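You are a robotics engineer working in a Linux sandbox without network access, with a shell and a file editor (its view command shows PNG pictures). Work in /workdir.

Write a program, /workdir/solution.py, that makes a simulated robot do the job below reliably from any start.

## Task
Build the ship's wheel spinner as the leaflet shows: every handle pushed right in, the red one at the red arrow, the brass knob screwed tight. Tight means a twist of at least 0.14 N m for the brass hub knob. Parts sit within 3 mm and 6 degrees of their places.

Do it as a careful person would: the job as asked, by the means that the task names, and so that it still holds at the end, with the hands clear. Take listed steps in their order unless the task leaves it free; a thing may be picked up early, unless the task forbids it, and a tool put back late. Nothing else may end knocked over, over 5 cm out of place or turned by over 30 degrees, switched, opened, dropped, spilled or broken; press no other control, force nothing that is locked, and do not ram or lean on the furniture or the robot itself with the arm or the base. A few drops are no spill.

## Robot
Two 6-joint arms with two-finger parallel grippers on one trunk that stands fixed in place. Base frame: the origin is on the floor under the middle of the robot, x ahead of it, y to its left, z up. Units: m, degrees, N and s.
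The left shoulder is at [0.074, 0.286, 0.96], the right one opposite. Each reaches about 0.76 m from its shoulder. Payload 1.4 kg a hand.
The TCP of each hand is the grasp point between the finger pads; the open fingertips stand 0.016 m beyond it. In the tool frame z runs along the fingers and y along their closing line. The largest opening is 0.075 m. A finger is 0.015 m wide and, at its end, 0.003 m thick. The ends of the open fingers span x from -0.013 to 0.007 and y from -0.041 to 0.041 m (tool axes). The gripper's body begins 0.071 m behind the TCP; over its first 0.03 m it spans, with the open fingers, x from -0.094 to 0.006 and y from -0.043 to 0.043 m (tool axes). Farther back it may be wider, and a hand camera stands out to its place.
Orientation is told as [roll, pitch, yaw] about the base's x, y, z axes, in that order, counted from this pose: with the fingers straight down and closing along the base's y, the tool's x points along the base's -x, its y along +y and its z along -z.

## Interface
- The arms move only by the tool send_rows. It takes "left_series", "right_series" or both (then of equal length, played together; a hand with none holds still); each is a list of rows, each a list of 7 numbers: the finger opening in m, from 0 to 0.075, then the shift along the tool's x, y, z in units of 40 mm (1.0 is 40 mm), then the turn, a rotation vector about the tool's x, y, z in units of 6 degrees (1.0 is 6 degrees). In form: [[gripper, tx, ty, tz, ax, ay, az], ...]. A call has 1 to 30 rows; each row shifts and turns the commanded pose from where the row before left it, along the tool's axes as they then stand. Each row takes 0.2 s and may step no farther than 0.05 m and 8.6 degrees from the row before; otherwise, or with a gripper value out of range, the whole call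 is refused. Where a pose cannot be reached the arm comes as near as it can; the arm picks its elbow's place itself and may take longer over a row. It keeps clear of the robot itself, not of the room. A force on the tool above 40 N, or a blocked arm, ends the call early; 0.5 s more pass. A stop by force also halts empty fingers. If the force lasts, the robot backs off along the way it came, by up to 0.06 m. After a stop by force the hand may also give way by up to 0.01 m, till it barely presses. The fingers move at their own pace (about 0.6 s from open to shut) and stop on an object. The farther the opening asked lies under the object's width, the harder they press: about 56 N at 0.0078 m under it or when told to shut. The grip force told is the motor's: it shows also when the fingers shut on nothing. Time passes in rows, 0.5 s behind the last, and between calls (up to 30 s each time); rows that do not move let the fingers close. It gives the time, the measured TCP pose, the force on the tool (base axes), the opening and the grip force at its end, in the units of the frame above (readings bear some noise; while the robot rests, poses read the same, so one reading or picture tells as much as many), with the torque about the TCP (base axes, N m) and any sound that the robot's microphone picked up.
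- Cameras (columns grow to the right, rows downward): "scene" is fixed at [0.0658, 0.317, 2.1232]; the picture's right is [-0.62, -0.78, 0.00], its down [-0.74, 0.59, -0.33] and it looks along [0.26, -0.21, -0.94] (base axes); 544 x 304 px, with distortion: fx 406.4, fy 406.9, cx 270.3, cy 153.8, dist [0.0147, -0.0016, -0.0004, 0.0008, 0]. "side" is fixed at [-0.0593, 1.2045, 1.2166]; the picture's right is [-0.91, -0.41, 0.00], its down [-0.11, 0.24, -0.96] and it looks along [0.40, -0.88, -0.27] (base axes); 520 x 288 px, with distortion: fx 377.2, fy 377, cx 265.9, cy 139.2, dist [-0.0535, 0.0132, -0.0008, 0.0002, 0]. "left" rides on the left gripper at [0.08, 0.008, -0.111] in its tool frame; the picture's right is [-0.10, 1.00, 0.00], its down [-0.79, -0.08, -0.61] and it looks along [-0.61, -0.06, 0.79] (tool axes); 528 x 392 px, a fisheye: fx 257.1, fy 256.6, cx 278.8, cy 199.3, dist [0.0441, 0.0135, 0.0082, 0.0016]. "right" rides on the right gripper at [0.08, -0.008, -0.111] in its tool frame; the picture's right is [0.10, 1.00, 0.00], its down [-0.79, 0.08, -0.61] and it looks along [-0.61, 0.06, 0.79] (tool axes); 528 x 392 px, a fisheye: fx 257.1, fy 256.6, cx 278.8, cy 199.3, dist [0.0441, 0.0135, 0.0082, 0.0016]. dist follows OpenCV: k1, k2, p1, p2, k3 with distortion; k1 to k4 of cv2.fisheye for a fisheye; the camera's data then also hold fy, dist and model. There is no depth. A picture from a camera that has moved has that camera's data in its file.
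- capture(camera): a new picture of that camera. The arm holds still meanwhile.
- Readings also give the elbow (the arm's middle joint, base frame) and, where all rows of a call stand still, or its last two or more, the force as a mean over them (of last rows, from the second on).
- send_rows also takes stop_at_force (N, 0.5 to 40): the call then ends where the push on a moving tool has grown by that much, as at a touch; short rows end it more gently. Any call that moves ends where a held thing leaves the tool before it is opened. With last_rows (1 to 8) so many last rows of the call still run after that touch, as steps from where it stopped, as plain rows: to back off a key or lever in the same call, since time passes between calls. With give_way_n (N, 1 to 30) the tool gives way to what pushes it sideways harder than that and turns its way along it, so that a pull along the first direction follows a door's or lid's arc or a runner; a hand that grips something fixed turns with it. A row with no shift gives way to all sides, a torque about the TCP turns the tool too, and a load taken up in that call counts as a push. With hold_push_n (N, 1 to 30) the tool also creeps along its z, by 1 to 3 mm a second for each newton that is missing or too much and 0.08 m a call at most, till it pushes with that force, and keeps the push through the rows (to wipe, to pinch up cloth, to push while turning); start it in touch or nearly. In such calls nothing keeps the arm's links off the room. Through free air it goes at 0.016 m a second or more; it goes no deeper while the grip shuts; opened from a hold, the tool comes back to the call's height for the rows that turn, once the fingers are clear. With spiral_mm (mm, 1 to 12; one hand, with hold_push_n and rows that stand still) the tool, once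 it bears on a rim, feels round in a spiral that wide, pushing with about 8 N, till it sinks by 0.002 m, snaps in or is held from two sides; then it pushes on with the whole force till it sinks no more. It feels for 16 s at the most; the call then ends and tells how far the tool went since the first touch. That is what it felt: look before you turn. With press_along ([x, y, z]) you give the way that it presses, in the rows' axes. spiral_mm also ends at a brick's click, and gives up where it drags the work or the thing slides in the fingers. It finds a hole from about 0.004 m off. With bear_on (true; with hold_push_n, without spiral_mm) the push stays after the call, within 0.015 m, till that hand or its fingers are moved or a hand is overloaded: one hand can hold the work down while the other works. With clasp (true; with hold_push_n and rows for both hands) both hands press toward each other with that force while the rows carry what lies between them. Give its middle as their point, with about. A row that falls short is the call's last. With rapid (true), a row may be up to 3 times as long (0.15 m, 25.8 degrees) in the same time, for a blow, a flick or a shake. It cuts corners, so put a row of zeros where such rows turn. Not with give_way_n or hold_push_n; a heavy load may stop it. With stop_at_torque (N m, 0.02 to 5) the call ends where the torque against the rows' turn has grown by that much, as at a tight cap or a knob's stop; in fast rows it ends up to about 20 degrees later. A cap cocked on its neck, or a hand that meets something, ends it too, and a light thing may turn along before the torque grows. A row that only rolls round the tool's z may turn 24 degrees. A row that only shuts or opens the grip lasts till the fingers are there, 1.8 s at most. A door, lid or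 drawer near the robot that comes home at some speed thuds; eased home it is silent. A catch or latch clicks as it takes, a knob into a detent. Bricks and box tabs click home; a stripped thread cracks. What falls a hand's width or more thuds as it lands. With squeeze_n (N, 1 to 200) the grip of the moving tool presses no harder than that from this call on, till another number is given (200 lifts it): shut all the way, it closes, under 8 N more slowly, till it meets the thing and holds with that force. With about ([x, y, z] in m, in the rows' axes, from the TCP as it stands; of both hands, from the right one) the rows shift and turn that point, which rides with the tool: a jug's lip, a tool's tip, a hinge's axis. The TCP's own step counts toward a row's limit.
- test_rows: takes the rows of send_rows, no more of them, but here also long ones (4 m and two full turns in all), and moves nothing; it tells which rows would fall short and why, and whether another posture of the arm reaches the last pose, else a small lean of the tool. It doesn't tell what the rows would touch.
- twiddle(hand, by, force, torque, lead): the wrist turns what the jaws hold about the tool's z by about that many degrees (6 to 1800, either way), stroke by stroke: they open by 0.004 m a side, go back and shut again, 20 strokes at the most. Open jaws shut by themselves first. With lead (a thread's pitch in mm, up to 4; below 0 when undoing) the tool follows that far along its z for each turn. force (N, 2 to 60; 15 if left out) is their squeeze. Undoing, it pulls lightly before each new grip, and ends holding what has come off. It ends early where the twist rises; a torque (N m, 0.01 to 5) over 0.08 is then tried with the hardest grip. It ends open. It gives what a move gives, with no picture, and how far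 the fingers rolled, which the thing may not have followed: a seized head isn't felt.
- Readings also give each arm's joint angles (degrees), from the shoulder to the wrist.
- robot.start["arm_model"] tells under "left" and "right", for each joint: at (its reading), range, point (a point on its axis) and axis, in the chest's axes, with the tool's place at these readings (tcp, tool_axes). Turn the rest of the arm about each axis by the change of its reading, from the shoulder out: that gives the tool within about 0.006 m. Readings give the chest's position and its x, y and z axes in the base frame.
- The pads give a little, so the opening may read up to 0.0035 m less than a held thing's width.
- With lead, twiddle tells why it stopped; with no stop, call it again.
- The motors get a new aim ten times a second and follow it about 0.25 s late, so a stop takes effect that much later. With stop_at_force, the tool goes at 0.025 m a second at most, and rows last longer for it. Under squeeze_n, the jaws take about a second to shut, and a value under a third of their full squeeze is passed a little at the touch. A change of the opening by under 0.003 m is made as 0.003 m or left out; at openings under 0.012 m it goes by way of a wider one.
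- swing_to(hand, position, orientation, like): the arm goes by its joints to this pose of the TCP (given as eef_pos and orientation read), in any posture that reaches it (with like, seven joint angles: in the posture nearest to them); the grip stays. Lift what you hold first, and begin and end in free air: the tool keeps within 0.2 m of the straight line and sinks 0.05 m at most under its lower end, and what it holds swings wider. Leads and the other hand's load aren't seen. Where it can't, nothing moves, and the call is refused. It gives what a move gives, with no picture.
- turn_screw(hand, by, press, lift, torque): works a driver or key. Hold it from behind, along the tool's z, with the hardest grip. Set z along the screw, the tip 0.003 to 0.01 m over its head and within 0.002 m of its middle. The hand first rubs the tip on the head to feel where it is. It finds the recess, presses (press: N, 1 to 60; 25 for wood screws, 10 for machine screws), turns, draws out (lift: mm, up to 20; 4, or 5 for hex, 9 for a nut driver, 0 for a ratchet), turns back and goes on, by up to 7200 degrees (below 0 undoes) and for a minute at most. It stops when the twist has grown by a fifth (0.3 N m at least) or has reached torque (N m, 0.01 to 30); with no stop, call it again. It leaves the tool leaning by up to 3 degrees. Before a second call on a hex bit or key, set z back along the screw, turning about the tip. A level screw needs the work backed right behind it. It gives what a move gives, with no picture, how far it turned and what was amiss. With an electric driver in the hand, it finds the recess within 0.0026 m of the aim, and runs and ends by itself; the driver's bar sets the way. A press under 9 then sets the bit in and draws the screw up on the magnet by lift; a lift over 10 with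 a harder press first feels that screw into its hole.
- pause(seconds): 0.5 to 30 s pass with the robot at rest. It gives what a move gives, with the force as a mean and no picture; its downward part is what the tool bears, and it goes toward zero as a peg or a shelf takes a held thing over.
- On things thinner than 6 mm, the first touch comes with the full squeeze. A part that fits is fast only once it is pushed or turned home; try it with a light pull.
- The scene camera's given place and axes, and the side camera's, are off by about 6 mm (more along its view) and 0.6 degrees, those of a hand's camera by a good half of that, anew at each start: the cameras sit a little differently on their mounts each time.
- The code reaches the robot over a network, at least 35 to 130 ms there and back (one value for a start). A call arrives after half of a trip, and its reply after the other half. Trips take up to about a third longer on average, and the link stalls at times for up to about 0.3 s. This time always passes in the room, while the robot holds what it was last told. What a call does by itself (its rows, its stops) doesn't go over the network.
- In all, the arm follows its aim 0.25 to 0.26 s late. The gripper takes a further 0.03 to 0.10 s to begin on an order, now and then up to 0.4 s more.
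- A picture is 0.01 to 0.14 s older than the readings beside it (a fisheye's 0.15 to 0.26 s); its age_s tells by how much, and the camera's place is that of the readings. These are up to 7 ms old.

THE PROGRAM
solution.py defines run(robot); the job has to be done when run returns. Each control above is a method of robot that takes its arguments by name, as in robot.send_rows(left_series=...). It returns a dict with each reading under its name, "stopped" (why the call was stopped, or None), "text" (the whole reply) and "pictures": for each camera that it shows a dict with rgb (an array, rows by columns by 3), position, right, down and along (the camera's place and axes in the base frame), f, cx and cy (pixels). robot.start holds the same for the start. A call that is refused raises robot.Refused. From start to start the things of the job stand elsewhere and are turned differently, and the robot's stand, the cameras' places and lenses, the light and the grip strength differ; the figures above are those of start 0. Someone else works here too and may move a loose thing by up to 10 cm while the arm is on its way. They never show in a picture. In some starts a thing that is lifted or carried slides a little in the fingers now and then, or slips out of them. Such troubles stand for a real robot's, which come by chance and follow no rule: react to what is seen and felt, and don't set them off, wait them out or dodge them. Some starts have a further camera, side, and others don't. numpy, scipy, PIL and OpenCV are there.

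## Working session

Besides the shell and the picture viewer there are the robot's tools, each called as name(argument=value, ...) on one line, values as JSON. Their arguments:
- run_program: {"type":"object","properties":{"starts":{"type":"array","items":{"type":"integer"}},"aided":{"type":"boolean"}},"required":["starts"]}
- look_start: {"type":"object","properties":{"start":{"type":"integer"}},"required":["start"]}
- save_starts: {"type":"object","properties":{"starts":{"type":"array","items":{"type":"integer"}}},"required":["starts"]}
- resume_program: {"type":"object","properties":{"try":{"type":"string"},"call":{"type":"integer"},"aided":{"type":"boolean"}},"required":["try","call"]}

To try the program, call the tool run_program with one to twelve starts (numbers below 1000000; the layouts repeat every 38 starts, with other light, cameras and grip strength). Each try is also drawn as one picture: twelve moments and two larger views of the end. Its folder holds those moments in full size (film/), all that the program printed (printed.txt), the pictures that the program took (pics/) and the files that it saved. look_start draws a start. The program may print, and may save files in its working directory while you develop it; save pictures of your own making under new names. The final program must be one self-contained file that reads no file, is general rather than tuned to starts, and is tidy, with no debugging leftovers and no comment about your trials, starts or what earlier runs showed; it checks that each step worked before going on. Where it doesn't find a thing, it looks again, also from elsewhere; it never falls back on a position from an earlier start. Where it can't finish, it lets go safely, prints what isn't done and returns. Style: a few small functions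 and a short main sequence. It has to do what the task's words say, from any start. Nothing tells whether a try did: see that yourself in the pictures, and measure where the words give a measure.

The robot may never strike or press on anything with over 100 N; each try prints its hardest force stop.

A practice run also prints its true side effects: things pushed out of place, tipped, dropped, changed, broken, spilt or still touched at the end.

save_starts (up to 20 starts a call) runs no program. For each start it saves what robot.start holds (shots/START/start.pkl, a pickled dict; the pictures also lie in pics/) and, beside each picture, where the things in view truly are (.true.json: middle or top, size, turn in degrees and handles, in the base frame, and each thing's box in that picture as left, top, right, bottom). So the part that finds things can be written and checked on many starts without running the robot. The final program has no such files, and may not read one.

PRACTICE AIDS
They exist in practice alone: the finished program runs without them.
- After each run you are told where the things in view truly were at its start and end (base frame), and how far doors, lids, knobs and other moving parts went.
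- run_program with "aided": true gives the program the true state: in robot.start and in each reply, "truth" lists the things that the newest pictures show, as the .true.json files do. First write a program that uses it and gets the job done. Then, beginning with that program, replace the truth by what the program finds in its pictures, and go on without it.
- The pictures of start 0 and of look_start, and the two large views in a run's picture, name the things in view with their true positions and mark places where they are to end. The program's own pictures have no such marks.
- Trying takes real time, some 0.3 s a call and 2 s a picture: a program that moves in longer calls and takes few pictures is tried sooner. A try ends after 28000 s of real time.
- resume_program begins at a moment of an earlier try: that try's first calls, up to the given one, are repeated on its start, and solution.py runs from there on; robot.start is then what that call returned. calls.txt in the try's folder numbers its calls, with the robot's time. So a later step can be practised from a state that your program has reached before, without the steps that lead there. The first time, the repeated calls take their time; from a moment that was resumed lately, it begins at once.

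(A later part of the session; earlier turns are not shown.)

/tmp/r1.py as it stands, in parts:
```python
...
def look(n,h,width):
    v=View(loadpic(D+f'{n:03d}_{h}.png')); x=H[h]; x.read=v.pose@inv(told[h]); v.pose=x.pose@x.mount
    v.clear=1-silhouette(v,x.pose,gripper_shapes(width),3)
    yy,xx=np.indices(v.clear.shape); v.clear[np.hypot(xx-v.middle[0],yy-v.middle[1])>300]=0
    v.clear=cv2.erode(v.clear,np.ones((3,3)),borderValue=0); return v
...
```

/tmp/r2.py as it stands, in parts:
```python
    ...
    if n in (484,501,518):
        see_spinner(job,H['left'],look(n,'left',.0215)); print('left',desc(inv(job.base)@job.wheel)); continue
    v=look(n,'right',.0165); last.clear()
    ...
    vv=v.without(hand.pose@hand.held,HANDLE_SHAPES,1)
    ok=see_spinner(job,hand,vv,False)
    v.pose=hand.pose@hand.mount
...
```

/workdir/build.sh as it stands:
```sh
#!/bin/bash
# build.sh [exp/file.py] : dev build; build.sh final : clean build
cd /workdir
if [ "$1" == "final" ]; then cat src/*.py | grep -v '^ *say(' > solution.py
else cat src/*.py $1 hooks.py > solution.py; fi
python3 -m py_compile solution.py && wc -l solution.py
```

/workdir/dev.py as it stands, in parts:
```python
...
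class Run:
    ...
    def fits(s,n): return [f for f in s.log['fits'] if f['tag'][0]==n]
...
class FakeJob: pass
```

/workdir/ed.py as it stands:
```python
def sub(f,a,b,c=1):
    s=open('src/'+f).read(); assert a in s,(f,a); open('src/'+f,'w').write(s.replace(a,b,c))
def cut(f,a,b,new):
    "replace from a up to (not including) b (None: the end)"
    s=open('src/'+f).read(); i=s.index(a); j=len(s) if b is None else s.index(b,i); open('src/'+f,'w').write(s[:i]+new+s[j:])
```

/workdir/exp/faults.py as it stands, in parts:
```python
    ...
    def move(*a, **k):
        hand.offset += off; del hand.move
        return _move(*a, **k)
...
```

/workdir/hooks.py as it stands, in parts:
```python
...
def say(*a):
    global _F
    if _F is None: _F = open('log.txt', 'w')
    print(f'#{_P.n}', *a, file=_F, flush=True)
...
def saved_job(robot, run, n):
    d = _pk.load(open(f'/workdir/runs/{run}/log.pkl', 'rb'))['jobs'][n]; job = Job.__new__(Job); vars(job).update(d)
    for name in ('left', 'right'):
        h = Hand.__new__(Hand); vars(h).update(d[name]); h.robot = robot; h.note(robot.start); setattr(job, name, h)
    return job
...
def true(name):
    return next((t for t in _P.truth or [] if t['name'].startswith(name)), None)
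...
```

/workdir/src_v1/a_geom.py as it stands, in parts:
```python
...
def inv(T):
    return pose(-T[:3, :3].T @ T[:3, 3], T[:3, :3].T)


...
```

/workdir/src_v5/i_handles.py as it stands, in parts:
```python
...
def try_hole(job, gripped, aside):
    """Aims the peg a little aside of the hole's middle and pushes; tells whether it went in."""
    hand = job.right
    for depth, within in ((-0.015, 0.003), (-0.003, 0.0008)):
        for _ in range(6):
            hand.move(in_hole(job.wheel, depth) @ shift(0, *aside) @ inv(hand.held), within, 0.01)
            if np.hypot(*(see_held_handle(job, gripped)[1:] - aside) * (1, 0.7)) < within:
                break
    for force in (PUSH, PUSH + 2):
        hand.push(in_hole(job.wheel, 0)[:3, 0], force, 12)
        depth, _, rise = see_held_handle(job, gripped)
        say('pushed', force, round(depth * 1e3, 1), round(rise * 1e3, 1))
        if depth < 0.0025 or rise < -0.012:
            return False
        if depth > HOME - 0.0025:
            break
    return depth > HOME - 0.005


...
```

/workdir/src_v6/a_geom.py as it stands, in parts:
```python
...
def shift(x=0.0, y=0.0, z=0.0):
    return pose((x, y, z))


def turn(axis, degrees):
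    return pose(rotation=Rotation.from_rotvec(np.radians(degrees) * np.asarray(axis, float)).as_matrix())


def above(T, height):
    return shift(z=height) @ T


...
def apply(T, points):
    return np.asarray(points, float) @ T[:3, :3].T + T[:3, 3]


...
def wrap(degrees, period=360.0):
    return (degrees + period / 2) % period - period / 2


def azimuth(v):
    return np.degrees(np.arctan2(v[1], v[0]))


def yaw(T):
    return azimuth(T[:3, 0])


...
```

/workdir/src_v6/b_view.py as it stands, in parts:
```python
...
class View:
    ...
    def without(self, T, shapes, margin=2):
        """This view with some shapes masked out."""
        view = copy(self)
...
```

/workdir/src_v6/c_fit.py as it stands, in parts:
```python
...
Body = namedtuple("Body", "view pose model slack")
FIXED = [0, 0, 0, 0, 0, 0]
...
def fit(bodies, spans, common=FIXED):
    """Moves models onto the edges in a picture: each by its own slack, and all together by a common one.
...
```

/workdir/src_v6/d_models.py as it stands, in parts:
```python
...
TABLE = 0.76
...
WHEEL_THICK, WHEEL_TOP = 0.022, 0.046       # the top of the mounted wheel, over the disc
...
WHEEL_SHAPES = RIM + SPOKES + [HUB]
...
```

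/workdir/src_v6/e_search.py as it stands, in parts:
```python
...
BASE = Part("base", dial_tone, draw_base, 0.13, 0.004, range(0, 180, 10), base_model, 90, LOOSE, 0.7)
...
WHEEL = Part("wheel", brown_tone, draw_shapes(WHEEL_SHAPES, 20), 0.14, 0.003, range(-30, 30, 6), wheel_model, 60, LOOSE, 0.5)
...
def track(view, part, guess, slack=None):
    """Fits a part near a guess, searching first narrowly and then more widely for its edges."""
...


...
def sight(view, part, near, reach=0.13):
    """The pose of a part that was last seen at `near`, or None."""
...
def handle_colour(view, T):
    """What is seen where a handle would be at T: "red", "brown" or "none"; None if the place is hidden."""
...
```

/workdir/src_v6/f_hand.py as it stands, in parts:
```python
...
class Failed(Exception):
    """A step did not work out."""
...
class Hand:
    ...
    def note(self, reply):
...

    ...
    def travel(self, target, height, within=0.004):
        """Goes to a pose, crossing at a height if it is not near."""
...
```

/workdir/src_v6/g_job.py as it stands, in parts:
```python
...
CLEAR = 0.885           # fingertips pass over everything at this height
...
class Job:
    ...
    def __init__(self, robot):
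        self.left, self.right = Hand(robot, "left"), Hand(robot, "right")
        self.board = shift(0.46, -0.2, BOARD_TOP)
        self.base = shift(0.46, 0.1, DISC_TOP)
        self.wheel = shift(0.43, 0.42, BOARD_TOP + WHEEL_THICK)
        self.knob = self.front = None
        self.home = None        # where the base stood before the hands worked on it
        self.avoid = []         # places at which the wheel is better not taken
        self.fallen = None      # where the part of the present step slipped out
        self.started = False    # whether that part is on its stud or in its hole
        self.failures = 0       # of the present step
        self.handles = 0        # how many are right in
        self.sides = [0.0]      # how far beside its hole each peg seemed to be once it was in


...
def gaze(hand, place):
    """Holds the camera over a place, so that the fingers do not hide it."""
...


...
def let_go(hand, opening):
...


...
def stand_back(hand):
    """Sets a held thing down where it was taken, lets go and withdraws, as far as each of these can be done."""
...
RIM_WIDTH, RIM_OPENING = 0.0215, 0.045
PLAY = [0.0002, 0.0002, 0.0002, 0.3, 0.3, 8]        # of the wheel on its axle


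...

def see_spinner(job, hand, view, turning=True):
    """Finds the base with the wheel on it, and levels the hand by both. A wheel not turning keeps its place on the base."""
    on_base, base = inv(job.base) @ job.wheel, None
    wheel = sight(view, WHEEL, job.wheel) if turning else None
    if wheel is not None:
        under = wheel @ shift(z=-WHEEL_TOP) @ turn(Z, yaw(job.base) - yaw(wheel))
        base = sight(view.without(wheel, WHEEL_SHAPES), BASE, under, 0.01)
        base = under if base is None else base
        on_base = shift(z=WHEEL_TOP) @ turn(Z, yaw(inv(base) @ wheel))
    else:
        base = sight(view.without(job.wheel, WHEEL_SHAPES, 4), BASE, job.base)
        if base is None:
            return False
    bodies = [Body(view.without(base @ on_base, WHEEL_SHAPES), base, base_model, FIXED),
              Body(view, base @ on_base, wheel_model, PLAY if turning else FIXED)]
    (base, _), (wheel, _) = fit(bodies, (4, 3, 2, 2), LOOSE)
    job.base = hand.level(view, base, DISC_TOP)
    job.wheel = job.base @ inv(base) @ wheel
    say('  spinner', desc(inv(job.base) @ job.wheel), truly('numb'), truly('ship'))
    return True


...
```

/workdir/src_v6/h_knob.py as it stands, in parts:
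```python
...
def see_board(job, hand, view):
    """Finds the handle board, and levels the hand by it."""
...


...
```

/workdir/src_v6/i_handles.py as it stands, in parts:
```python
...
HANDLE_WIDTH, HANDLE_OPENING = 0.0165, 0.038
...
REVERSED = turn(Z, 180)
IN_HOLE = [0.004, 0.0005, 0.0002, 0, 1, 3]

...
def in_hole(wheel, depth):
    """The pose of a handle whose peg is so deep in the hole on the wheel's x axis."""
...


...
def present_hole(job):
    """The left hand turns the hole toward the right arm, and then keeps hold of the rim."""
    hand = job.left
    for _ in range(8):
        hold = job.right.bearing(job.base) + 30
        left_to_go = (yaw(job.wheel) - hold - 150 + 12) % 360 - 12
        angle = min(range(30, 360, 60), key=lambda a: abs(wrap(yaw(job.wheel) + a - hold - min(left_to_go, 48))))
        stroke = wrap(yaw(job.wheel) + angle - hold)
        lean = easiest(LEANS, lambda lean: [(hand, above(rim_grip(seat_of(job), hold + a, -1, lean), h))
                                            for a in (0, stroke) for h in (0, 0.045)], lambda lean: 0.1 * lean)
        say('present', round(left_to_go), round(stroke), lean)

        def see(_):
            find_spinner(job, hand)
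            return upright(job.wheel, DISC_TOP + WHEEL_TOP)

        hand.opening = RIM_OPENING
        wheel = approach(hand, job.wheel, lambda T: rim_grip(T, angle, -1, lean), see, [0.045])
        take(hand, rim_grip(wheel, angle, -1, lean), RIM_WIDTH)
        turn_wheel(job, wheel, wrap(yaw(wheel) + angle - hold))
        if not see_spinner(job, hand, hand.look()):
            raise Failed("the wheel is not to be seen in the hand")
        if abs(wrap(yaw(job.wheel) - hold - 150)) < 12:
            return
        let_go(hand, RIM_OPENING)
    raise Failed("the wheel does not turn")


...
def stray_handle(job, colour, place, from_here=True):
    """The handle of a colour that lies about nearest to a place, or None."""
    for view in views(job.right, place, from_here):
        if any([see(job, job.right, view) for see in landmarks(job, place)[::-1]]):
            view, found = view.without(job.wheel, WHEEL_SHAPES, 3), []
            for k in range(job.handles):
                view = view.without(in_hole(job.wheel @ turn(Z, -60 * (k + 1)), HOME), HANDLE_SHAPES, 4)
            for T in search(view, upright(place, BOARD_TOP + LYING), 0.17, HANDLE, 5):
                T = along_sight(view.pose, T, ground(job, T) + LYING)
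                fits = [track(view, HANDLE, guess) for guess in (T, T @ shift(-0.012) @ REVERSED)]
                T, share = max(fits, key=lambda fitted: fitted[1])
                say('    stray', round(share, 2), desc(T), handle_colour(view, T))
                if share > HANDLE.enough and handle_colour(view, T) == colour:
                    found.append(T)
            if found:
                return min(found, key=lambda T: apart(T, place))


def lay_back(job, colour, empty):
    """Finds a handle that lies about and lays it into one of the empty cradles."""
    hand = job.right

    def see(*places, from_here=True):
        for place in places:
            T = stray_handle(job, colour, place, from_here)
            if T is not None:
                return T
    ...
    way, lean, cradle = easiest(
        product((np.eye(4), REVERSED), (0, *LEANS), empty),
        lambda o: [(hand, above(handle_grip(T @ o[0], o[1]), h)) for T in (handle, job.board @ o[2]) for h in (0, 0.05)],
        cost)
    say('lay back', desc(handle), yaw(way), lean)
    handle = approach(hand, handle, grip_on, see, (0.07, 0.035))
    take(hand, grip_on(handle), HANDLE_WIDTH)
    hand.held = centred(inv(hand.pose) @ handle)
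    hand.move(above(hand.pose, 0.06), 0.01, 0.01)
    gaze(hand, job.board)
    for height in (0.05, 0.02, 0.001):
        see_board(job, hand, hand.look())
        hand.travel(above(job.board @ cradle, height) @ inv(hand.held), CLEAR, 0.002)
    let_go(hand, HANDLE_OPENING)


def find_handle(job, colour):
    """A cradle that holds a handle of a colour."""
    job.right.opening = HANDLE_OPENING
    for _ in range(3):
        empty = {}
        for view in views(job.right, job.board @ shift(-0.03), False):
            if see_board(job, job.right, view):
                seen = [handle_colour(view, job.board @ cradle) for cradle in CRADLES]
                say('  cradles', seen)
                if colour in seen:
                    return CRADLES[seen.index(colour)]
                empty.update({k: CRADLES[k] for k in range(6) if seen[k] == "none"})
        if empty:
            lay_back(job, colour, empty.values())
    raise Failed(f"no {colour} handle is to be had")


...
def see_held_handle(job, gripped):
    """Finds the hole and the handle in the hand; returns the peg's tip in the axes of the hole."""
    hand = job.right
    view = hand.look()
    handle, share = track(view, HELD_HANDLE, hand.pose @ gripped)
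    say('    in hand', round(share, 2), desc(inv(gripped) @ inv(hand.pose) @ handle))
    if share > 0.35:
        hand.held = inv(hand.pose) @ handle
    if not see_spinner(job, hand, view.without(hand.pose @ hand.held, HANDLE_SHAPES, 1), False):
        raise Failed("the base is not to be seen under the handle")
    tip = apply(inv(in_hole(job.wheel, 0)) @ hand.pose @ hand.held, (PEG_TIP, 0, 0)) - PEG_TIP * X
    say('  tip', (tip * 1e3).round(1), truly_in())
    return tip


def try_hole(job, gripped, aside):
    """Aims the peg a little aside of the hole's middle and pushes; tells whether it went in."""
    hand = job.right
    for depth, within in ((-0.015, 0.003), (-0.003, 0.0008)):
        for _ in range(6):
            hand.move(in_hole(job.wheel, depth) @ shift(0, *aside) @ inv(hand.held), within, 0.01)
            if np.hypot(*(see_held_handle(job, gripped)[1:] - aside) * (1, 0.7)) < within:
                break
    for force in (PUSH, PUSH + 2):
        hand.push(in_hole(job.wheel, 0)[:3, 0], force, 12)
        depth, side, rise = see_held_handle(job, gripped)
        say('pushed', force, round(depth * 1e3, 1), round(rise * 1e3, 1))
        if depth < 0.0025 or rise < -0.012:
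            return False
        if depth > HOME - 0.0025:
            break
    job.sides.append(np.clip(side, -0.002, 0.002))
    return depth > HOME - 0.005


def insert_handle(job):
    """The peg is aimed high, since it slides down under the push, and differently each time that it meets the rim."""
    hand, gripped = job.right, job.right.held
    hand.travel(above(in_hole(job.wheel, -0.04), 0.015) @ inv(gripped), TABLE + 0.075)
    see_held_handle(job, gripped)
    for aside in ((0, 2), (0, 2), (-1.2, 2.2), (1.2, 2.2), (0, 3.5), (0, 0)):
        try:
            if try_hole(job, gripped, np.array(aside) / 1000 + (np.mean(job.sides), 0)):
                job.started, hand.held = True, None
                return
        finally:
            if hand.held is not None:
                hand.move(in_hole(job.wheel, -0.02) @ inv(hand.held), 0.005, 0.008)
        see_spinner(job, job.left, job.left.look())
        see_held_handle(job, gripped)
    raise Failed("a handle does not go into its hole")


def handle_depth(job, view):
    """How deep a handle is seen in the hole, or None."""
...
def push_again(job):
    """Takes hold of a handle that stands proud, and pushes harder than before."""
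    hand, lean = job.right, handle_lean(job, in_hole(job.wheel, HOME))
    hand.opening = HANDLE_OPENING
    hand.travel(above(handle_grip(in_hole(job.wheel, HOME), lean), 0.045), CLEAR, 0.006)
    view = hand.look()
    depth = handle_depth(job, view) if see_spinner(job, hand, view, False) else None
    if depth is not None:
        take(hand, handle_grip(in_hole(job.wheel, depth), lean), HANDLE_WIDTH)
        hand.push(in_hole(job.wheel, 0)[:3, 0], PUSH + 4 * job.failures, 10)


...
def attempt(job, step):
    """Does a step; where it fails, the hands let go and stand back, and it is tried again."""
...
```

View /workdir/v/a.png

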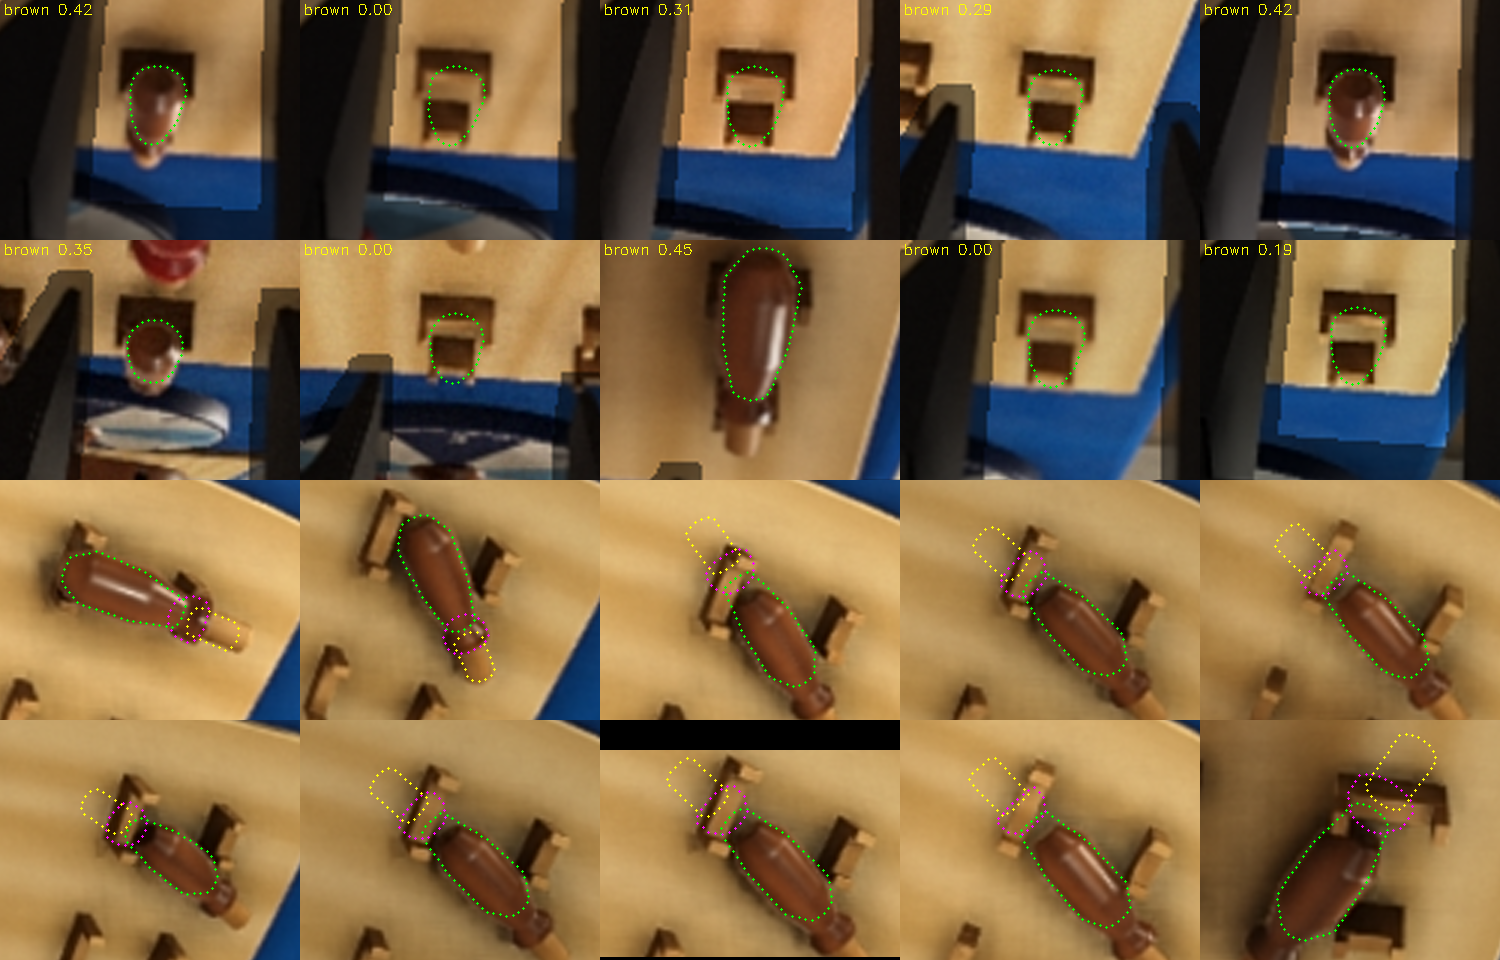

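```bash
cd /workdir; cat > /tmp/e.py <<'E'
from ed import *
g='src/g_job.py'; i='src/i_handles.py'
sub(g,'''        self.sides = [0.0]      # how far beside its hole each peg seemed to be once it was in
''','')
sub(g,'''PLAY = [0.0002, 0.0002, 0.0002, 0.3, 0.3, 8]        # of the wheel on its axle
''','''AT_REST = [0.0002, 0.0002, 0.0002, 0.3, 0.3, 8]     # the wheel's play on its axle
GRIPPED = [0.001, 0.001, 0.001, 2, 2, 8]
''')
cut(g,'def see_spinner(','    (base, _), (wheel, _) = fit(bodies','''def base_under(view, wheel, facing):
    """The base under a wheel. Little of its dial may show, so it is tried at several turns."""
    view, under = view.without(wheel, WHEEL_SHAPES), wheel @ shift(z=-WHEEL_TOP) @ turn(Z, facing - yaw(wheel))
    under, _ = max((track(view, BASE, under @ turn(Z, a), GRIPPED) for a in (0, -7, 7)), key=lambda found: found[1])
    base = sight(view, BASE, under, 0.01)
    return under if base is None else base


def see_spinner(job, hand, view, play=AT_REST):
    """Finds the base with the wheel on it, and levels the hand by both. Without play the wheel keeps its place on the base."""
    on_base = inv(job.base) @ job.wheel
    wheel = sight(view, WHEEL, job.wheel) if any(play) else None
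    if wheel is not None:
        base = base_under(view, wheel, yaw(job.base))
        on_base = shift(z=WHEEL_TOP) @ turn(Z, yaw(inv(base) @ wheel))
    else:
        base = sight(view.without(job.wheel, WHEEL_SHAPES, 4), BASE, job.base)
        if base is None:
            return False
    bodies = [Body(view.without(base @ on_base, WHEEL_SHAPES), base, base_model, FIXED),
              Body(view, base @ on_base, wheel_model, play)]
''')
sub(i,"if not see_spinner(job, hand, hand.look()):","if not see_spinner(job, hand, hand.look(), GRIPPED):")
sub(i,"HANDLE_SHAPES, 1), False):","HANDLE_SHAPES, 1), FIXED):")
sub(i,"see_spinner(job, hand, view, False)","see_spinner(job, hand, view, FIXED)")
sub(i,"see_spinner(job, job.left, job.left.look())","see_spinner(job, job.left, job.left.look(), GRIPPED)")
sub(i,"    job.sides.append(np.clip(side, -0.002, 0.002))\n","")
sub(i,"depth, side, rise = see_held_handle","depth, _, rise = see_held_handle")
sub(i," / 1000 + (np.mean(job.sides), 0))"," / 1000)")
sub(i,"(T, T @ shift(-0.012) @ REVERSED)]","(T, *(T @ shift(x) @ REVERSED for x in (-0.012, -0.024)))]")
sub(i,'''def lay_back(job''','''def lay_down(job, cradle):
    """Lays the held handle into a cradle."""
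    hand = job.right
    gaze(hand, job.board)
    for height in (0.05, 0.02, 0.001):
        see_board(job, hand, hand.look())
        hand.travel(above(job.board @ cradle, height) @ inv(hand.held), CLEAR, 0.002)
    let_go(hand, HANDLE_OPENING)


def lay_back(job''')
sub(i,'''    hand.move(above(hand.pose, 0.06), 0.01, 0.01)
    gaze(hand, job.board)
    for height in (0.05, 0.02, 0.001):
        see_board(job, hand, hand.look())
        hand.travel(above(job.board @ cradle, height) @ inv(hand.held), CLEAR, 0.002)
    let_go(hand, HANDLE_OPENING)
''','''    hand.move(above(hand.pose, 0.06), 0.01, 0.01)
    lay_down(job, cradle)


def in_cradle(view, T):
    """What a cradle at T holds: "red", "brown" or "none"; None if it is hidden or a handle lies awry in it."""
    colour, (_, share) = handle_colour(view, T), fit([Body(view, T, handle_model, IN_CRADLE)], (4, 3, 2, 2))[0]
    return colour if colour == "none" or share > 0.42 else None
''')
sub(i,"seen = [handle_colour(view, job.board @ cradle) for","seen = [in_cradle(view, job.board @ cradle) for")
sub(i,"IN_HOLE = [","IN_CRADLE = [0.002, 0.001, 0, 0, 0, 2]\nIN_HOLE = [")
sub(i,'''        insert_handle(job)
''','''        try:
            insert_handle(job)
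        finally:
            if job.right.held is not None:
                lay_down(job, cradle)
''')
E
cat ed.py; PYTHONPATH=. python3 /tmp/e.py; grep -n "PLAY\|turning\|sides" src/*.py; sed -n '/^def base_under/,/^def find_spinner/p' src/g_job.py; cat exp/faults.py
cat > /tmp/s.py <<'E'
import pickle,re,numpy as np
res=pickle.load(open('h12.pkl','rb')); S=[]
for d in sorted({r[0] for r in res}):
    ns={int(n) for n in re.findall(r'#(\d+)   cradles',open(f'runs/{d}/log.txt').read())}
    S+=[(r[4],r[:4]) for r in res if r[0]==d and r[1] in ns]
S.sort(); print(len(S),S[:8])
E
python3 /tmp/s.py
```

```text
def sub(f,a,b,c=1):
    s=open('src/'+f).read(); assert a in s,(f,a); open('src/'+f,'w').write(s.replace(a,b,c))
def cut(f,a,b,new):
    "replace from a up to (not including) b (None: the end)"
    s=open('src/'+f).read(); i=s.index(a); j=len(s) if b is None else s.index(b,i); open('src/'+f,'w').write(s[:i]+new+s[j:])
src/g_job.py:24:        self.sides = [0.0]      # how far beside its hole each peg seemed to be once it was in
src/g_job.py:119:PLAY = [0.0002, 0.0002, 0.0002, 0.3, 0.3, 8]        # of the wheel on its axle
src/g_job.py:132:def see_spinner(job, hand, view, turning=True):
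src/g_job.py:133:    """Finds the base with the wheel on it, and levels the hand by both. A wheel not turning keeps its place on the base."""
src/g_job.py:135:    wheel = sight(view, WHEEL, job.wheel) if turning else None
src/g_job.py:146:              Body(view, base @ on_base, wheel_model, PLAY if turning else FIXED)]
src/i_handles.py:207:    job.sides.append(np.clip(side, -0.002, 0.002))
src/i_handles.py:218:            if try_hole(job, gripped, np.array(aside) / 1000 + (np.mean(job.sides), 0)):


# ======== fault injection
import glob as _glob
FAULTS = {
    0: [('wheel', 'lift'), ('knob', 0.5), (0, 'lift'), (2, 0.5)],
    1: [('wheel', 0.45), (0, 0.5), (3, 'hole')],
    2: [('wheel', 0.95), (1, 'hole')],
    3: [('knob', 0.95), (0, 'hole'), (1, 'lift')],
    4: [('wheel', 'slide'), ('knob', 0.25), (0, 0.9), (4, 0.25)],
    5: [('knob', 0.7), (1, 0.75), (2, 'lift')],
    6: [('wheel', 0.2), (0, 0.3), (5, 'hole')],
    7: [('knob', 'stud'), (0, 'slide'), (1, 'along'), (2, 'hole')],
    9: [('wheel', 'seat'), (0, 'along'), (1, 'slide'), (3, 0.6)],
    10: [('knob', 'slide'), (0, 'lift'), (1, 0.1), (2, 0.95)],
    11: [('wheel', 0.7), ('knob', 'lift'), (1, 0.4)],
    12: [('knob', 0.85), (0, 0.7), (1, 'hole')],
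}
_S = dict(todo=None, now=None)
_attempt0 = attempt
def attempt(job, step):
    if _S['todo'] is None:
        here = job.left.robot.start['left_eef_pos']
        start = [int(p.split('/')[-2]) for p in _glob.glob('/workdir/shots/*/start.pkl')
                 if np.allclose(_pk.load(open(p, 'rb'))['left_eef_pos'], here, atol=3e-4)]
        _S['todo'] = dict(FAULTS.get(start[0], [])); say('faults', start, _S['todo'])
    _S['job'] = job
    _S['now'] = _S['todo'].pop({'mount_wheel': 'wheel', 'fit_knob': 'knob', 'fit_handle': job.handles}.get(step.__name__), None)
    return _attempt0(job, step)
def _drop(hand):
    say('INJECT drop', _S['now'], desc(hand.pose @ hand.held)); _S['now'] = None
    hand.robot.send_rows(**{f'{hand.name}_series': [[hand.width + 0.014, 0, 0, 0, 0, 0, 0]] * 3})
    hand.note(hand.robot.send_rows(**{f'{hand.name}_series': [[0, 0, 0, 0, 0, 0, 0]] * 3}))
_play = Hand.play
def _play2(self, path, **options):
    f = _S['now']
    if f is not None and self.held is not None:
        up = self.read[2, 3] - self.taken_at[2, 3]
        if f == 'lift' and path[-1][2, 3] - self.pose[2, 3] > 0.015:
            _play(self, [above(self.pose, 0.007), above(self.pose, 0.014)]); _drop(self); path = self.line(path[-1])
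        elif isinstance(f, float) and apart(path[-1], self.pose) > 0.06 and (self.name == 'left' or _S['job'].wheel[2, 3] > 0.8 and _S['job'].handles >= 0):
            k = max(1, int(round(f * len(path))))
            _play(self, path[:k]); _drop(self); path = self.line(path[-1])
        elif f in ('hole', 'stud') and 'hold_push_n' in options and (f == 'hole' or self.name == 'left'):
            if f == 'stud': _play(self, [shift(0.006, 0.004, 0.004) @ self.pose])
            _drop(self); path = [self.pose] * 3; options = {}
        elif f == 'seat' and apart(self.pose @ self.held, _S['job'].base) < 0.003 and path[-1][2, 3] < self.pose[2, 3] - 0.013 and (self.pose @ self.held)[2, 3] < 0.855:
            _play(self, [shift(0.005, 0.002, 0) @ self.pose] * 2); _drop(self); path = [self.pose] * 3
    return _play(self, path, **options)
Hand.play = _play2
_take = take
def take(hand, grip, width):
    f = _S['now']
    if f not in ('slide', 'along') or width == RIM_WIDTH and _S['job'].wheel[2, 3] > 0.81:
        return _take(hand, grip, width)
    _S['now'] = None
    off = {RIM_WIDTH: 0.010, KNOB_WIDTH: 0.005, HANDLE_WIDTH: 0.004}[width] * Z if f == 'slide' else -0.007 * radial(azimuth(-grip[:3, 0]))
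    say('INJECT', f, off)
    _take(hand, shift(*off) @ grip, width)
    hand.offset -= off
    _S['undo'] = off
    hand.taken_at = hand.as_read(hand.pose) @ np.eye(4)
    _move = hand.move
    def move(*a, **k):
        hand.offset += off; del hand.move
        return _move(*a, **k)
    hand.move = move
530 [(np.float64(0.4489795918367347), ('039_start82', 841, 5, 'brown')), (np.float64(0.5961538461538461), ('039_start124', 377, 1, 'brown')), (np.float64(0.6), ('039_start124', 377, 0, 'brown')), (np.float64(0.6140350877192983), ('040_start15', 467, 4, 'brown')), (np.float64(0.6153846153846154), ('039_start124', 285, 1, 'brown')), (np.float64(0.6226415094339622), ('039_start124', 422, 1, 'brown')), (np.float64(0.625), ('041_start15', 485, 5, 'brown')), (np.float64(0.6363636363636364), ('041_start15', 485, 4, 'brown'))]Traceback (most recent call last):
  File "/tmp/e.py", line 3, in <module>
    sub(g,'''        self.sides = [0.0]      # how far beside its hole each peg seemed to be once it was in
    ~~~^^^^^^^^^^^^^^^^^^^^^^^^^^^^^^^^^^^^^^^^^^^^^^^^^^^^^^^^^^^^^^^^^^^^^^^^^^^^^^^^^^^^^^^^^^^^^^^^^^^^
    ''','')
    ^^^^^^^
  File "/workdir/ed.py", line 2, in sub
    s=open('src/'+f).read(); assert a in s,(f,a); open('src/'+f,'w').write(s.replace(a,b,c))
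      ~~~~^^^^^^^^^^
FileNotFoundError: [Errno 2] No such file or directory: 'src/src/g_job.py'
```

```bash
cd /workdir; sed -i "s#g='src/g_job.py'; i='src/i_handles.py'#g='g_job.py'; i='i_handles.py'#" /tmp/e.py; PYTHONPATH=. python3 /tmp/e.py; grep -n "PLAY\|turning\|sides" src/*.py; sed -n '/^def base_under/,/^def find_spinner/p' src/g_job.py; sed -e "s/v=look(n,'left',.0215)//; s/see_spinner(job,H\['left'\],look(n,'left',.0215))/see_spinner(job,H['left'],look(n,'left',.0215),GRIPPED)/; s/vv,False)/vv,FIXED)/" /tmp/r2.py > /tmp/r5.py; python3 /tmp/r5.py | cut -c1-80
```

```text
def base_under(view, wheel, facing):
    """The base under a wheel. Little of its dial may show, so it is tried at several turns."""
    view, under = view.without(wheel, WHEEL_SHAPES), wheel @ shift(z=-WHEEL_TOP) @ turn(Z, facing - yaw(wheel))
    under, _ = max((track(view, BASE, under @ turn(Z, a), GRIPPED) for a in (0, -7, 7)), key=lambda found: found[1])
    base = sight(view, BASE, under, 0.01)
    return under if base is None else base


def see_spinner(job, hand, view, play=AT_REST):
    """Finds the base with the wheel on it, and levels the hand by both. Without play the wheel keeps its place on the base."""
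    on_base = inv(job.base) @ job.wheel
    wheel = sight(view, WHEEL, job.wheel) if any(play) else None
    if wheel is not None:
        base = base_under(view, wheel, yaw(job.base))
        on_base = shift(z=WHEEL_TOP) @ turn(Z, yaw(inv(base) @ wheel))
    else:
        base = sight(view.without(job.wheel, WHEEL_SHAPES, 4), BASE, job.base)
        if base is None:
            return False
    bodies = [Body(view.without(base @ on_base, WHEEL_SHAPES), base, base_model, FIXED),
              Body(view, base @ on_base, wheel_model, play)]
    (base, _), (wheel, _) = fit(bodies, (4, 3, 2, 2), LOOSE)
    job.base = hand.level(view, base, DISC_TOP)
    job.wheel = job.base @ inv(base) @ wheel
    say('  spinner', desc(inv(job.base) @ job.wheel), truly('numb'), truly('ship'))
    return True


def find_spinner(job, hand, from_here=True):
[0, 7, 56, 264, 267, 316, 366, 420, 473, 521]
[485.5051  86.4917 822.0206] tilt [-0.3 -0.2] yaw -77.3
468 True 0.46 tip [-32.9 -16.   19.1] [1.0, 0.06] free yaw 0.1 0.05 held [0.6133
471 True 0.58 tip [-14.   -2.5   2.3] [0.97, 0.15] free yaw 0.0 0.15 held [ 0.83
475 True 0.63 tip [-2.9 -0.4  0.9] [0.96, 0.13] free yaw -0.4 0.15 held [0.7846 
478 True 0.46 tip [ 2.  -0.2 -2.2] [0.91, 0.13] free yaw 0.8 0.1 held [0.5687 0.
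left [ 0.0528  0.1055 46.8441] tilt [-2.2 -0.1] yaw -93.7
486 True 0.57 tip [-6.7 -7.2 -4.1] [0.98, 0.08] free yaw -0.5 0.1 held [0.8128 0
489 True 0.64 tip [-13.6 -10.7  -4.9] [1.0, 0.14] free yaw -0.1 0.13 held [0.594
493 True 0.71 tip [-2.1 -9.  -1.4] [1.0, 0.18] free yaw 0.1 0.2 held [0.7048 0. 
496 True 0.47 tip [ 0.8 -9.7 -8.6] [0.99, 0.24] free yaw -0.0 0.24 held [0.6223 
left [-0.1071  0.1117 46.6276] tilt [-1.7 -0.2] yaw -93.8
503 True 0.64 tip [-17.5 -12.2  -2.4] [0.99, 0.17] free yaw 0.1 0.17 held [ 0.76
507 True 0.6 tip [-14.  -12.9  -1.2] [1.0, 0.14] free yaw 0.0 0.14 held [0.6528 
510 True 0.65 tip [ -1.6 -13.2  -1.1] [0.99, 0.14] free yaw -0.1 0.14 held [0.99
513 True 0.45 tip [  1.4 -12.5  -7.9] [0.99, 0.14] free yaw 1.3 0.16 held [0.702
left [-0.0196  0.0784 46.6123] tilt [-1.3 -0.3] yaw -94.0
520 True 0.62 tip [-17.1 -13.8  -0.9] [1.0, 0.16] free yaw 0.1 0.19 held [ 0.618
523 True 0.55 tip [-13.5  -9.4   0.5] [1.0, 0.13] free yaw 0.6 0.14 held [0.5944
526 True 0.73 tip [-2.5 -7.5 -0.4] [0.99, 0.35] free yaw 0.9 0.33 held [ 0.9449 
529 True 0.4 tip [ 0.3 -7.2 -7.4] [1.0, 0.25] free yaw 0.0 0.24 held [0.6224 0. 
```

View /workdir/v/a.png

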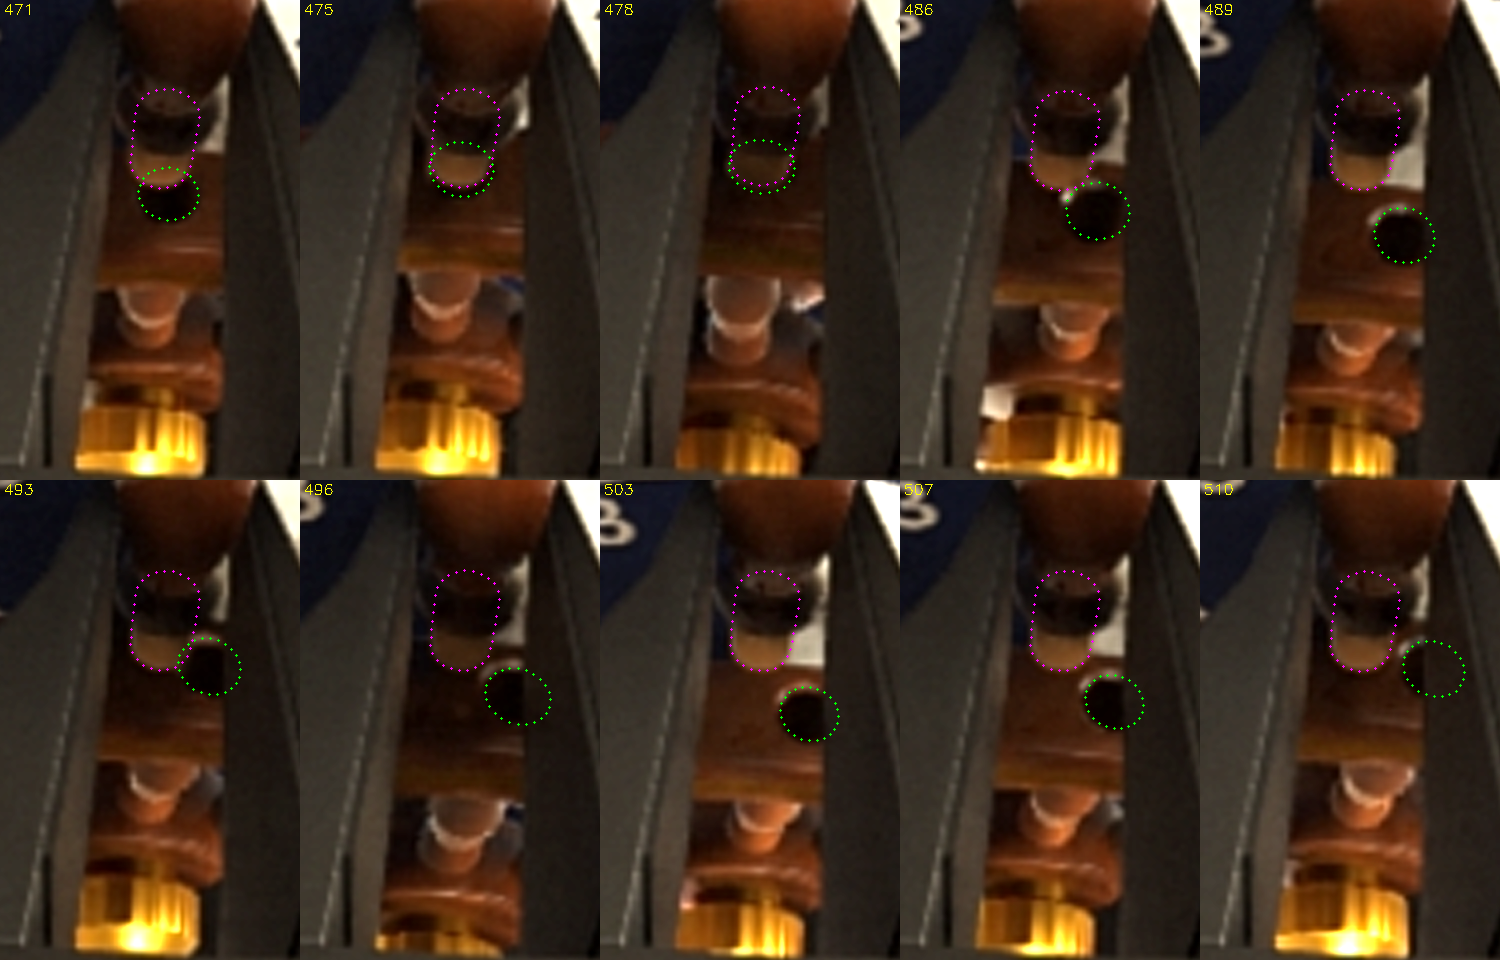

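```bash
cd /workdir; cat > exp/last.py <<'E'


def run(robot):
    job = saved_job(robot, '044_start230', 521)
    job.wheel = job.wheel @ turn(Z, wrap(-140 - yaw(job.wheel)))
    attempt(job, fit_handle)
    stand_back(job.right)
    stand_back(job.left)
E
./build.sh exp/last.py; tail -2 runs/043_start230/calls.txt
```

```text
1643 solution.py
1208 1683.5 s send_rows
1209 1686.5 s send_rows
```

resume_program(try="043_start230", call=1209, aided=true)

```text
start 230: the program ran to its end; ended at 2871 s after 604 calls; force stops 6, the hardest at 43 N; side effects: none; picture: runs/045_start230/film.png
truly, at the start (base frame, m): numbered spinner base middle [0.474, 0.085, 0.797], turned -113.0 degrees; ship wheel middle [0.468, 0.477, 0.78], turned -25.0 degrees; wheel handle middle [0.433, -0.186, 0.788], turned 171.0 degrees; wheel handle middle [0.431, -0.311, 0.788], turned 171.0 degrees; wheel handle middle [0.491, -0.187, 0.788], turned 171.0 degrees; red wheel handle middle [0.489, -0.312, 0.788], turned 171.0 degrees; wheel handle middle [0.549, -0.188, 0.788], turned 171.0 degrees; wheel handle middle [0.547, -0.313, 0.788], turned 171.0 degrees; brass hub knob middle [0.6, -0.222, 0.781], turned -91.0 degrees; handle board middle [0.512, -0.251, 0.773], turned -91.0 degrees
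truly, at the end (base frame, m): numbered spinner base middle [0.481, 0.097, 0.797], turned -121.0 degrees; ship wheel middle [0.481, 0.097, 0.811], turned -86.0 degrees; wheel handle middle [0.45, -0.168, 0.778], turned 153.0 degrees; wheel handle middle [0.474, 0.202, 0.81], turned -15.0 degrees; wheel handle middle [0.577, 0.051, 0.809], turned -134.0 degrees; red wheel handle middle [0.488, -0.008, 0.809], turned 164.0 degrees; wheel handle middle [0.569, 0.155, 0.809], turned -76.0 degrees; wheel handle middle [0.389, 0.142, 0.81], turned 48.0 degrees; brass hub knob middle [0.481, 0.097, 0.836], turned 68.0 degrees; handle board middle [0.509, -0.251, 0.773], turned -90.0 degrees; wheel board middle [0.495, 0.427, 0.771], turned -91.0 degrees; side plate middle [0.48, -0.64, 0.77], turned -90.0 degrees; striped menu card middle [0.727, -0.354, 0.799], turned -121.0 degrees
Trying again, because the right hand was stopped on its way.
Trying again, because the right hand was stopped on its way.
Trying again, because the right hand was stopped on its way.
Trying again, because the right hand was stopped on its way.
Trying again, because the right hand was stopped on its way.
Traceback (most recent call last):
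  File "solution.py", line 1602, in run
    try: _run(_P)
         ~~~~^^^^
  File "solution.py", line 1544, in run
    attempt(job, fit_handle)
    ~~~~~~~^^^^^^^^^^^^^^^^^
  File "solution.py", line 1592, in attempt
    return _attempt(job, step)
  File "solution.py", line 1515, in attempt
    return step(job)
  File "solution.py", line 1492, in fit_handle
    cradle = find_handle(job, colour)
  File "solution.py", line 1369, in find_handle
    lay_back(job, colour, empty.values())
    ~~~~~~~~^^^^^^^^^^^^^^^^^^^^^^^^^^^^^
  File "solution.py", line 1344, in lay_back
    take(hand, grip_on(handle), HANDLE_WIDTH)
    ~~~~^^^^^^^^^^^^^^^^^^^^^^^^^^^^^^^^^^^^^
  File "solution.py", line 772, in take
    hand.move(grip, within, 0.008)
    ~~~~~~~~~^^^^^^^^^^^^^^^^^^^^^
  File "solution.py", line 636, in move
    raise Failed(f"the {self.name} hand was stopped on its way")
<run_path>.Failed: the right hand was stopped on its way

calls 604 cpu 431 robot time 2870.5
```

```bash
cd /workdir; cat > /tmp/s.py <<'E'
import pickle,numpy as np,sys,glob
for d in sys.argv[1:]:
    log=pickle.load(open(glob.glob(f'runs/{d}')[0]+'/log.pkl','rb')); t={c[0]:c[3].get('time_s') for c in log['calls']}; last=None
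    for n in log['notes']:
        T=n['truth'] or []; w=[x for x in T if x['name'].startswith('ship')]
        if not w or n['tag'][1]!='left': continue
        w=w[0]; D={}
        for h in T:
            if 'wheel handle' in h['name']:
                v=np.array(h['centre'])-w['centre']
                if np.hypot(*v[:2])<.125: D[int(round((np.degrees(np.arctan2(v[1],v[0]))-w['yaw'])/60))%6]=round(np.hypot(*v[:2])*1e3)
        tt=t.get(n['tag'][0]-1)
        if D and (last is None or tt-last>55): last=tt; print(n['tag'][0],tt,w['yaw'],w['tilt'],[D.get(k) for k in range(6)])
E
python3 /tmp/s.py 045_start230 044_start230; grep -n "lay back\|stopped\|take" runs/045_start230/log.txt | head -12 | cut -c1-200; sed -n '/^def lay_back/,/^def in_cradle/p' src/i_handles.py >/dev/null
```

```text
16 1706.5 -84.0 0 [103, 103, 102, 102, 102, None]
73 1828.4 -82.0 0 [103, 102, 101, 101, 102, None]
106 1885.3 95.0 2 [103, 103, 101, 101, 102, None]
141 1944.0 -24.0 0 [103, 104, 101, 102, 102, None]
196 2062.0 -85.0 0 [102, 104, 103, 102, 102, None]
251 2181.5 -81.0 0 [103, 104, 102, 102, 103, None]
290 2247.9 96.0 0 [103, 105, 103, 103, 102, None]
326 2303.3 -85.0 2 [104, 105, 104, 103, 101, None]
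374 2413.7 -85.0 0 [104, 105, 104, 103, 102, None]
410 2471.0 96.0 2 [104, 105, 104, 103, 102, None]
445 2527.6 -25.0 0 [104, 105, 103, 105, 103, None]
499 2650.6 -85.0 0 [105, 106, 103, 103, 103, None]
533 2707.2 95.0 2 [105, 106, 105, 104, 104, None]
567 2765.3 -24.0 0 [106, 106, 104, 104, 103, None]
316 540.4 -144.0 0 [101, None, None, None, None, None]
366 604.0 158.0 0 [101, 101, None, None, None, None]
420 671.3 96.0 0 [101, 101, 101, None, None, None]
473 738.1 37.0 0 [101, 102, 102, 101, None, None]
521 801.2 -23.0 0 [101, 101, 102, 102, 101, None]
572 867.4 -83.0 0 [102, 101, 101, 101, 101, 101]
14:#22 take 0.0221 0.0029
57:#44 lay back [ 454.3 -164.5  777.2] tilt [0. 0.] yaw 60.8 0.0 20
76:#55   send_rows stopped: stopped in row 1 (right hand): the force on the tool passed its limit at 43 N (the readings are from after the stop); the commanded pose is now the measured one
77:#55 FAILED fit_handle the right hand was stopped on its way
91:#77 take 0.0221 0.0015
100:#90 take 0.0218 0.0023
109:#103 take 0.0218 0.0021
118:#116 take 0.0218 0.0013
127:#130 take 0.0218 0.0021
136:#146 take 0.0218 0.0017
178:#168 lay back [ 453.8 -164.6  777.2] tilt [0. 0.] yaw 61.0 0.0 20
197:#178   send_rows stopped: stopped in row 1 (right hand): the force on the tool passed its limit at 42 N (the readings are from after the stop); the commanded pose is now the measured one
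```

```bash
cd /workdir; cat > h13.py <<'E'
# depth of all handles from the last overhead look vs truth
exec(open('dev.py').read())
import re
from multiprocessing import Pool
def one(d):
    R=Run(d); L=open(d+'/log.txt').read(); out=[]
    n=int(re.findall(r'#(\d+)   depth',L)[-1]); note=R.notes[n]
    w=[f for f in R.fits(n) if f['joint']][-1]; v=R.view(n); v.pose=w['pose']; job=FakeJob()
    T=note['truth'] or []; W=[x for x in T if x['name'].startswith('ship')]
    for k in range(6):
        job.wheel=w['T']@turn(Z,60*k); dep=handle_depth(job,v); tr=np.nan
        for h in T if W else []:
            u=np.array(h['centre'])-W[0]['centre']
            if 'wheel handle' in h['name'] and abs(wrap(azimuth(u)-yaw(job.wheel)))<20: tr=np.hypot(*u[:2])*1e3
        out.append((np.nan if dep is None else dep*1e3,117-tr))
    return out
if __name__=='__main__':
    ds=sorted(glob.glob('runs/03[89]_*')+glob.glob('runs/04[014]_*'))
    with Pool(2) as p: A=np.array(p.map(one,ds))
    print('seen',(~np.isnan(A[...,0])).sum(0),'of',len(A)); print('mean',np.nanmean(A[...,0],0).round(2),'min',np.nanmin(A[...,0],0).round(1),'sd',np.nanstd(A[...,0],0).round(2))
    print('truth',np.nanmean(A[...,1],0).round(2),np.nanmin(A[...,1],0).round(1)); E=A[...,0]-A[...,1]; print('err',np.nanmean(E,0).round(2),np.nanstd(E,0).round(2),np.nanmin(E,0).round(1),np.nanmax(E,0).round(1))
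E
python3 h13.py
```

```text
seen [25 23 25 24 23  6] of 25
mean [15.44 16.57 17.6  16.22 14.56 14.94] min [14.8 15.4 12.9  6.3 13.1 14.5] sd [0.34 0.56 1.02 2.26 0.86 0.42]
truth [15.6  15.17 16.15 16.2  16.02 15.61] [15.6 15.2 16.2 16.2 16.  15.6]
err [-0.03  1.28  1.35 -0.39   nan   nan] [ 0.  0.  0.  0. nan nan] [-0.   1.3  1.4 -0.4  nan  nan] [-0.   1.3  1.4 -0.4  nan  nan]/workdir/h13.py:21: RuntimeWarning: Mean of empty slice
  print('truth',np.nanmean(A[...,1],0).round(2),np.nanmin(A[...,1],0).round(1)); E=A[...,0]-A[...,1]; print('err',np.nanmean(E,0).round(2),np.nanstd(E,0).round(2),np.nanmin(E,0).round(1),np.nanmax(E,0).round(1))
numpy/lib/_nanfunctions_impl.py:2015: RuntimeWarning: Degrees of freedom <= 0 for slice.
  var = nanvar(a, axis=axis, dtype=dtype, out=out, ddof=ddof,
/workdir/h13.py:21: RuntimeWarning: All-NaN slice encountered
  print('truth',np.nanmean(A[...,1],0).round(2),np.nanmin(A[...,1],0).round(1)); E=A[...,0]-A[...,1]; print('err',np.nanmean(E,0).round(2),np.nanstd(E,0).round(2),np.nanmin(E,0).round(1),np.nanmax(E,0).round(1))
```

```bash
cd /workdir; cat > /tmp/e.py <<'E'
from ed import *
i='i_handles.py'
sub(i,"- 150 + 12) % 360 - 12","- 150 + 25) % 360 - 25")
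sub(i,"share > 0.42","share > 0.3")
E
PYTHONPATH=. python3 /tmp/e.py; cat > exp/refuse.py <<'E'


_insert = insert_handle
_done = []
def insert_handle(job):
    if job.handles in (1, 4) and job.handles not in _done:
        _done.append(job.handles)
        hand = job.right
        hand.travel(above(in_hole(job.wheel, -0.04), 0.015) @ inv(hand.held), TABLE + 0.075)
        see_held_handle(job, hand.held)
        hand.move(in_hole(job.wheel, -0.02) @ inv(hand.held), 0.005, 0.008)
        see_held_handle(job, hand.held)
        raise Failed("INJECTED")
    _insert(job)
_find = find_handle
def find_handle(job, colour):
    c = _find(job, colour); b = true('handle board')
    if b: say('lying', [(apply(inv(shift(*b['centre']) @ turn(Z, b['yaw'] + 90)), t['centre']) * 1e3).round().tolist() for t in _P.truth if 'wheel handle' in t['name'] and t['centre'][2] < 0.8])
    return c
E
./build.sh exp/refuse.py
```

```text
1654 solution.py
```

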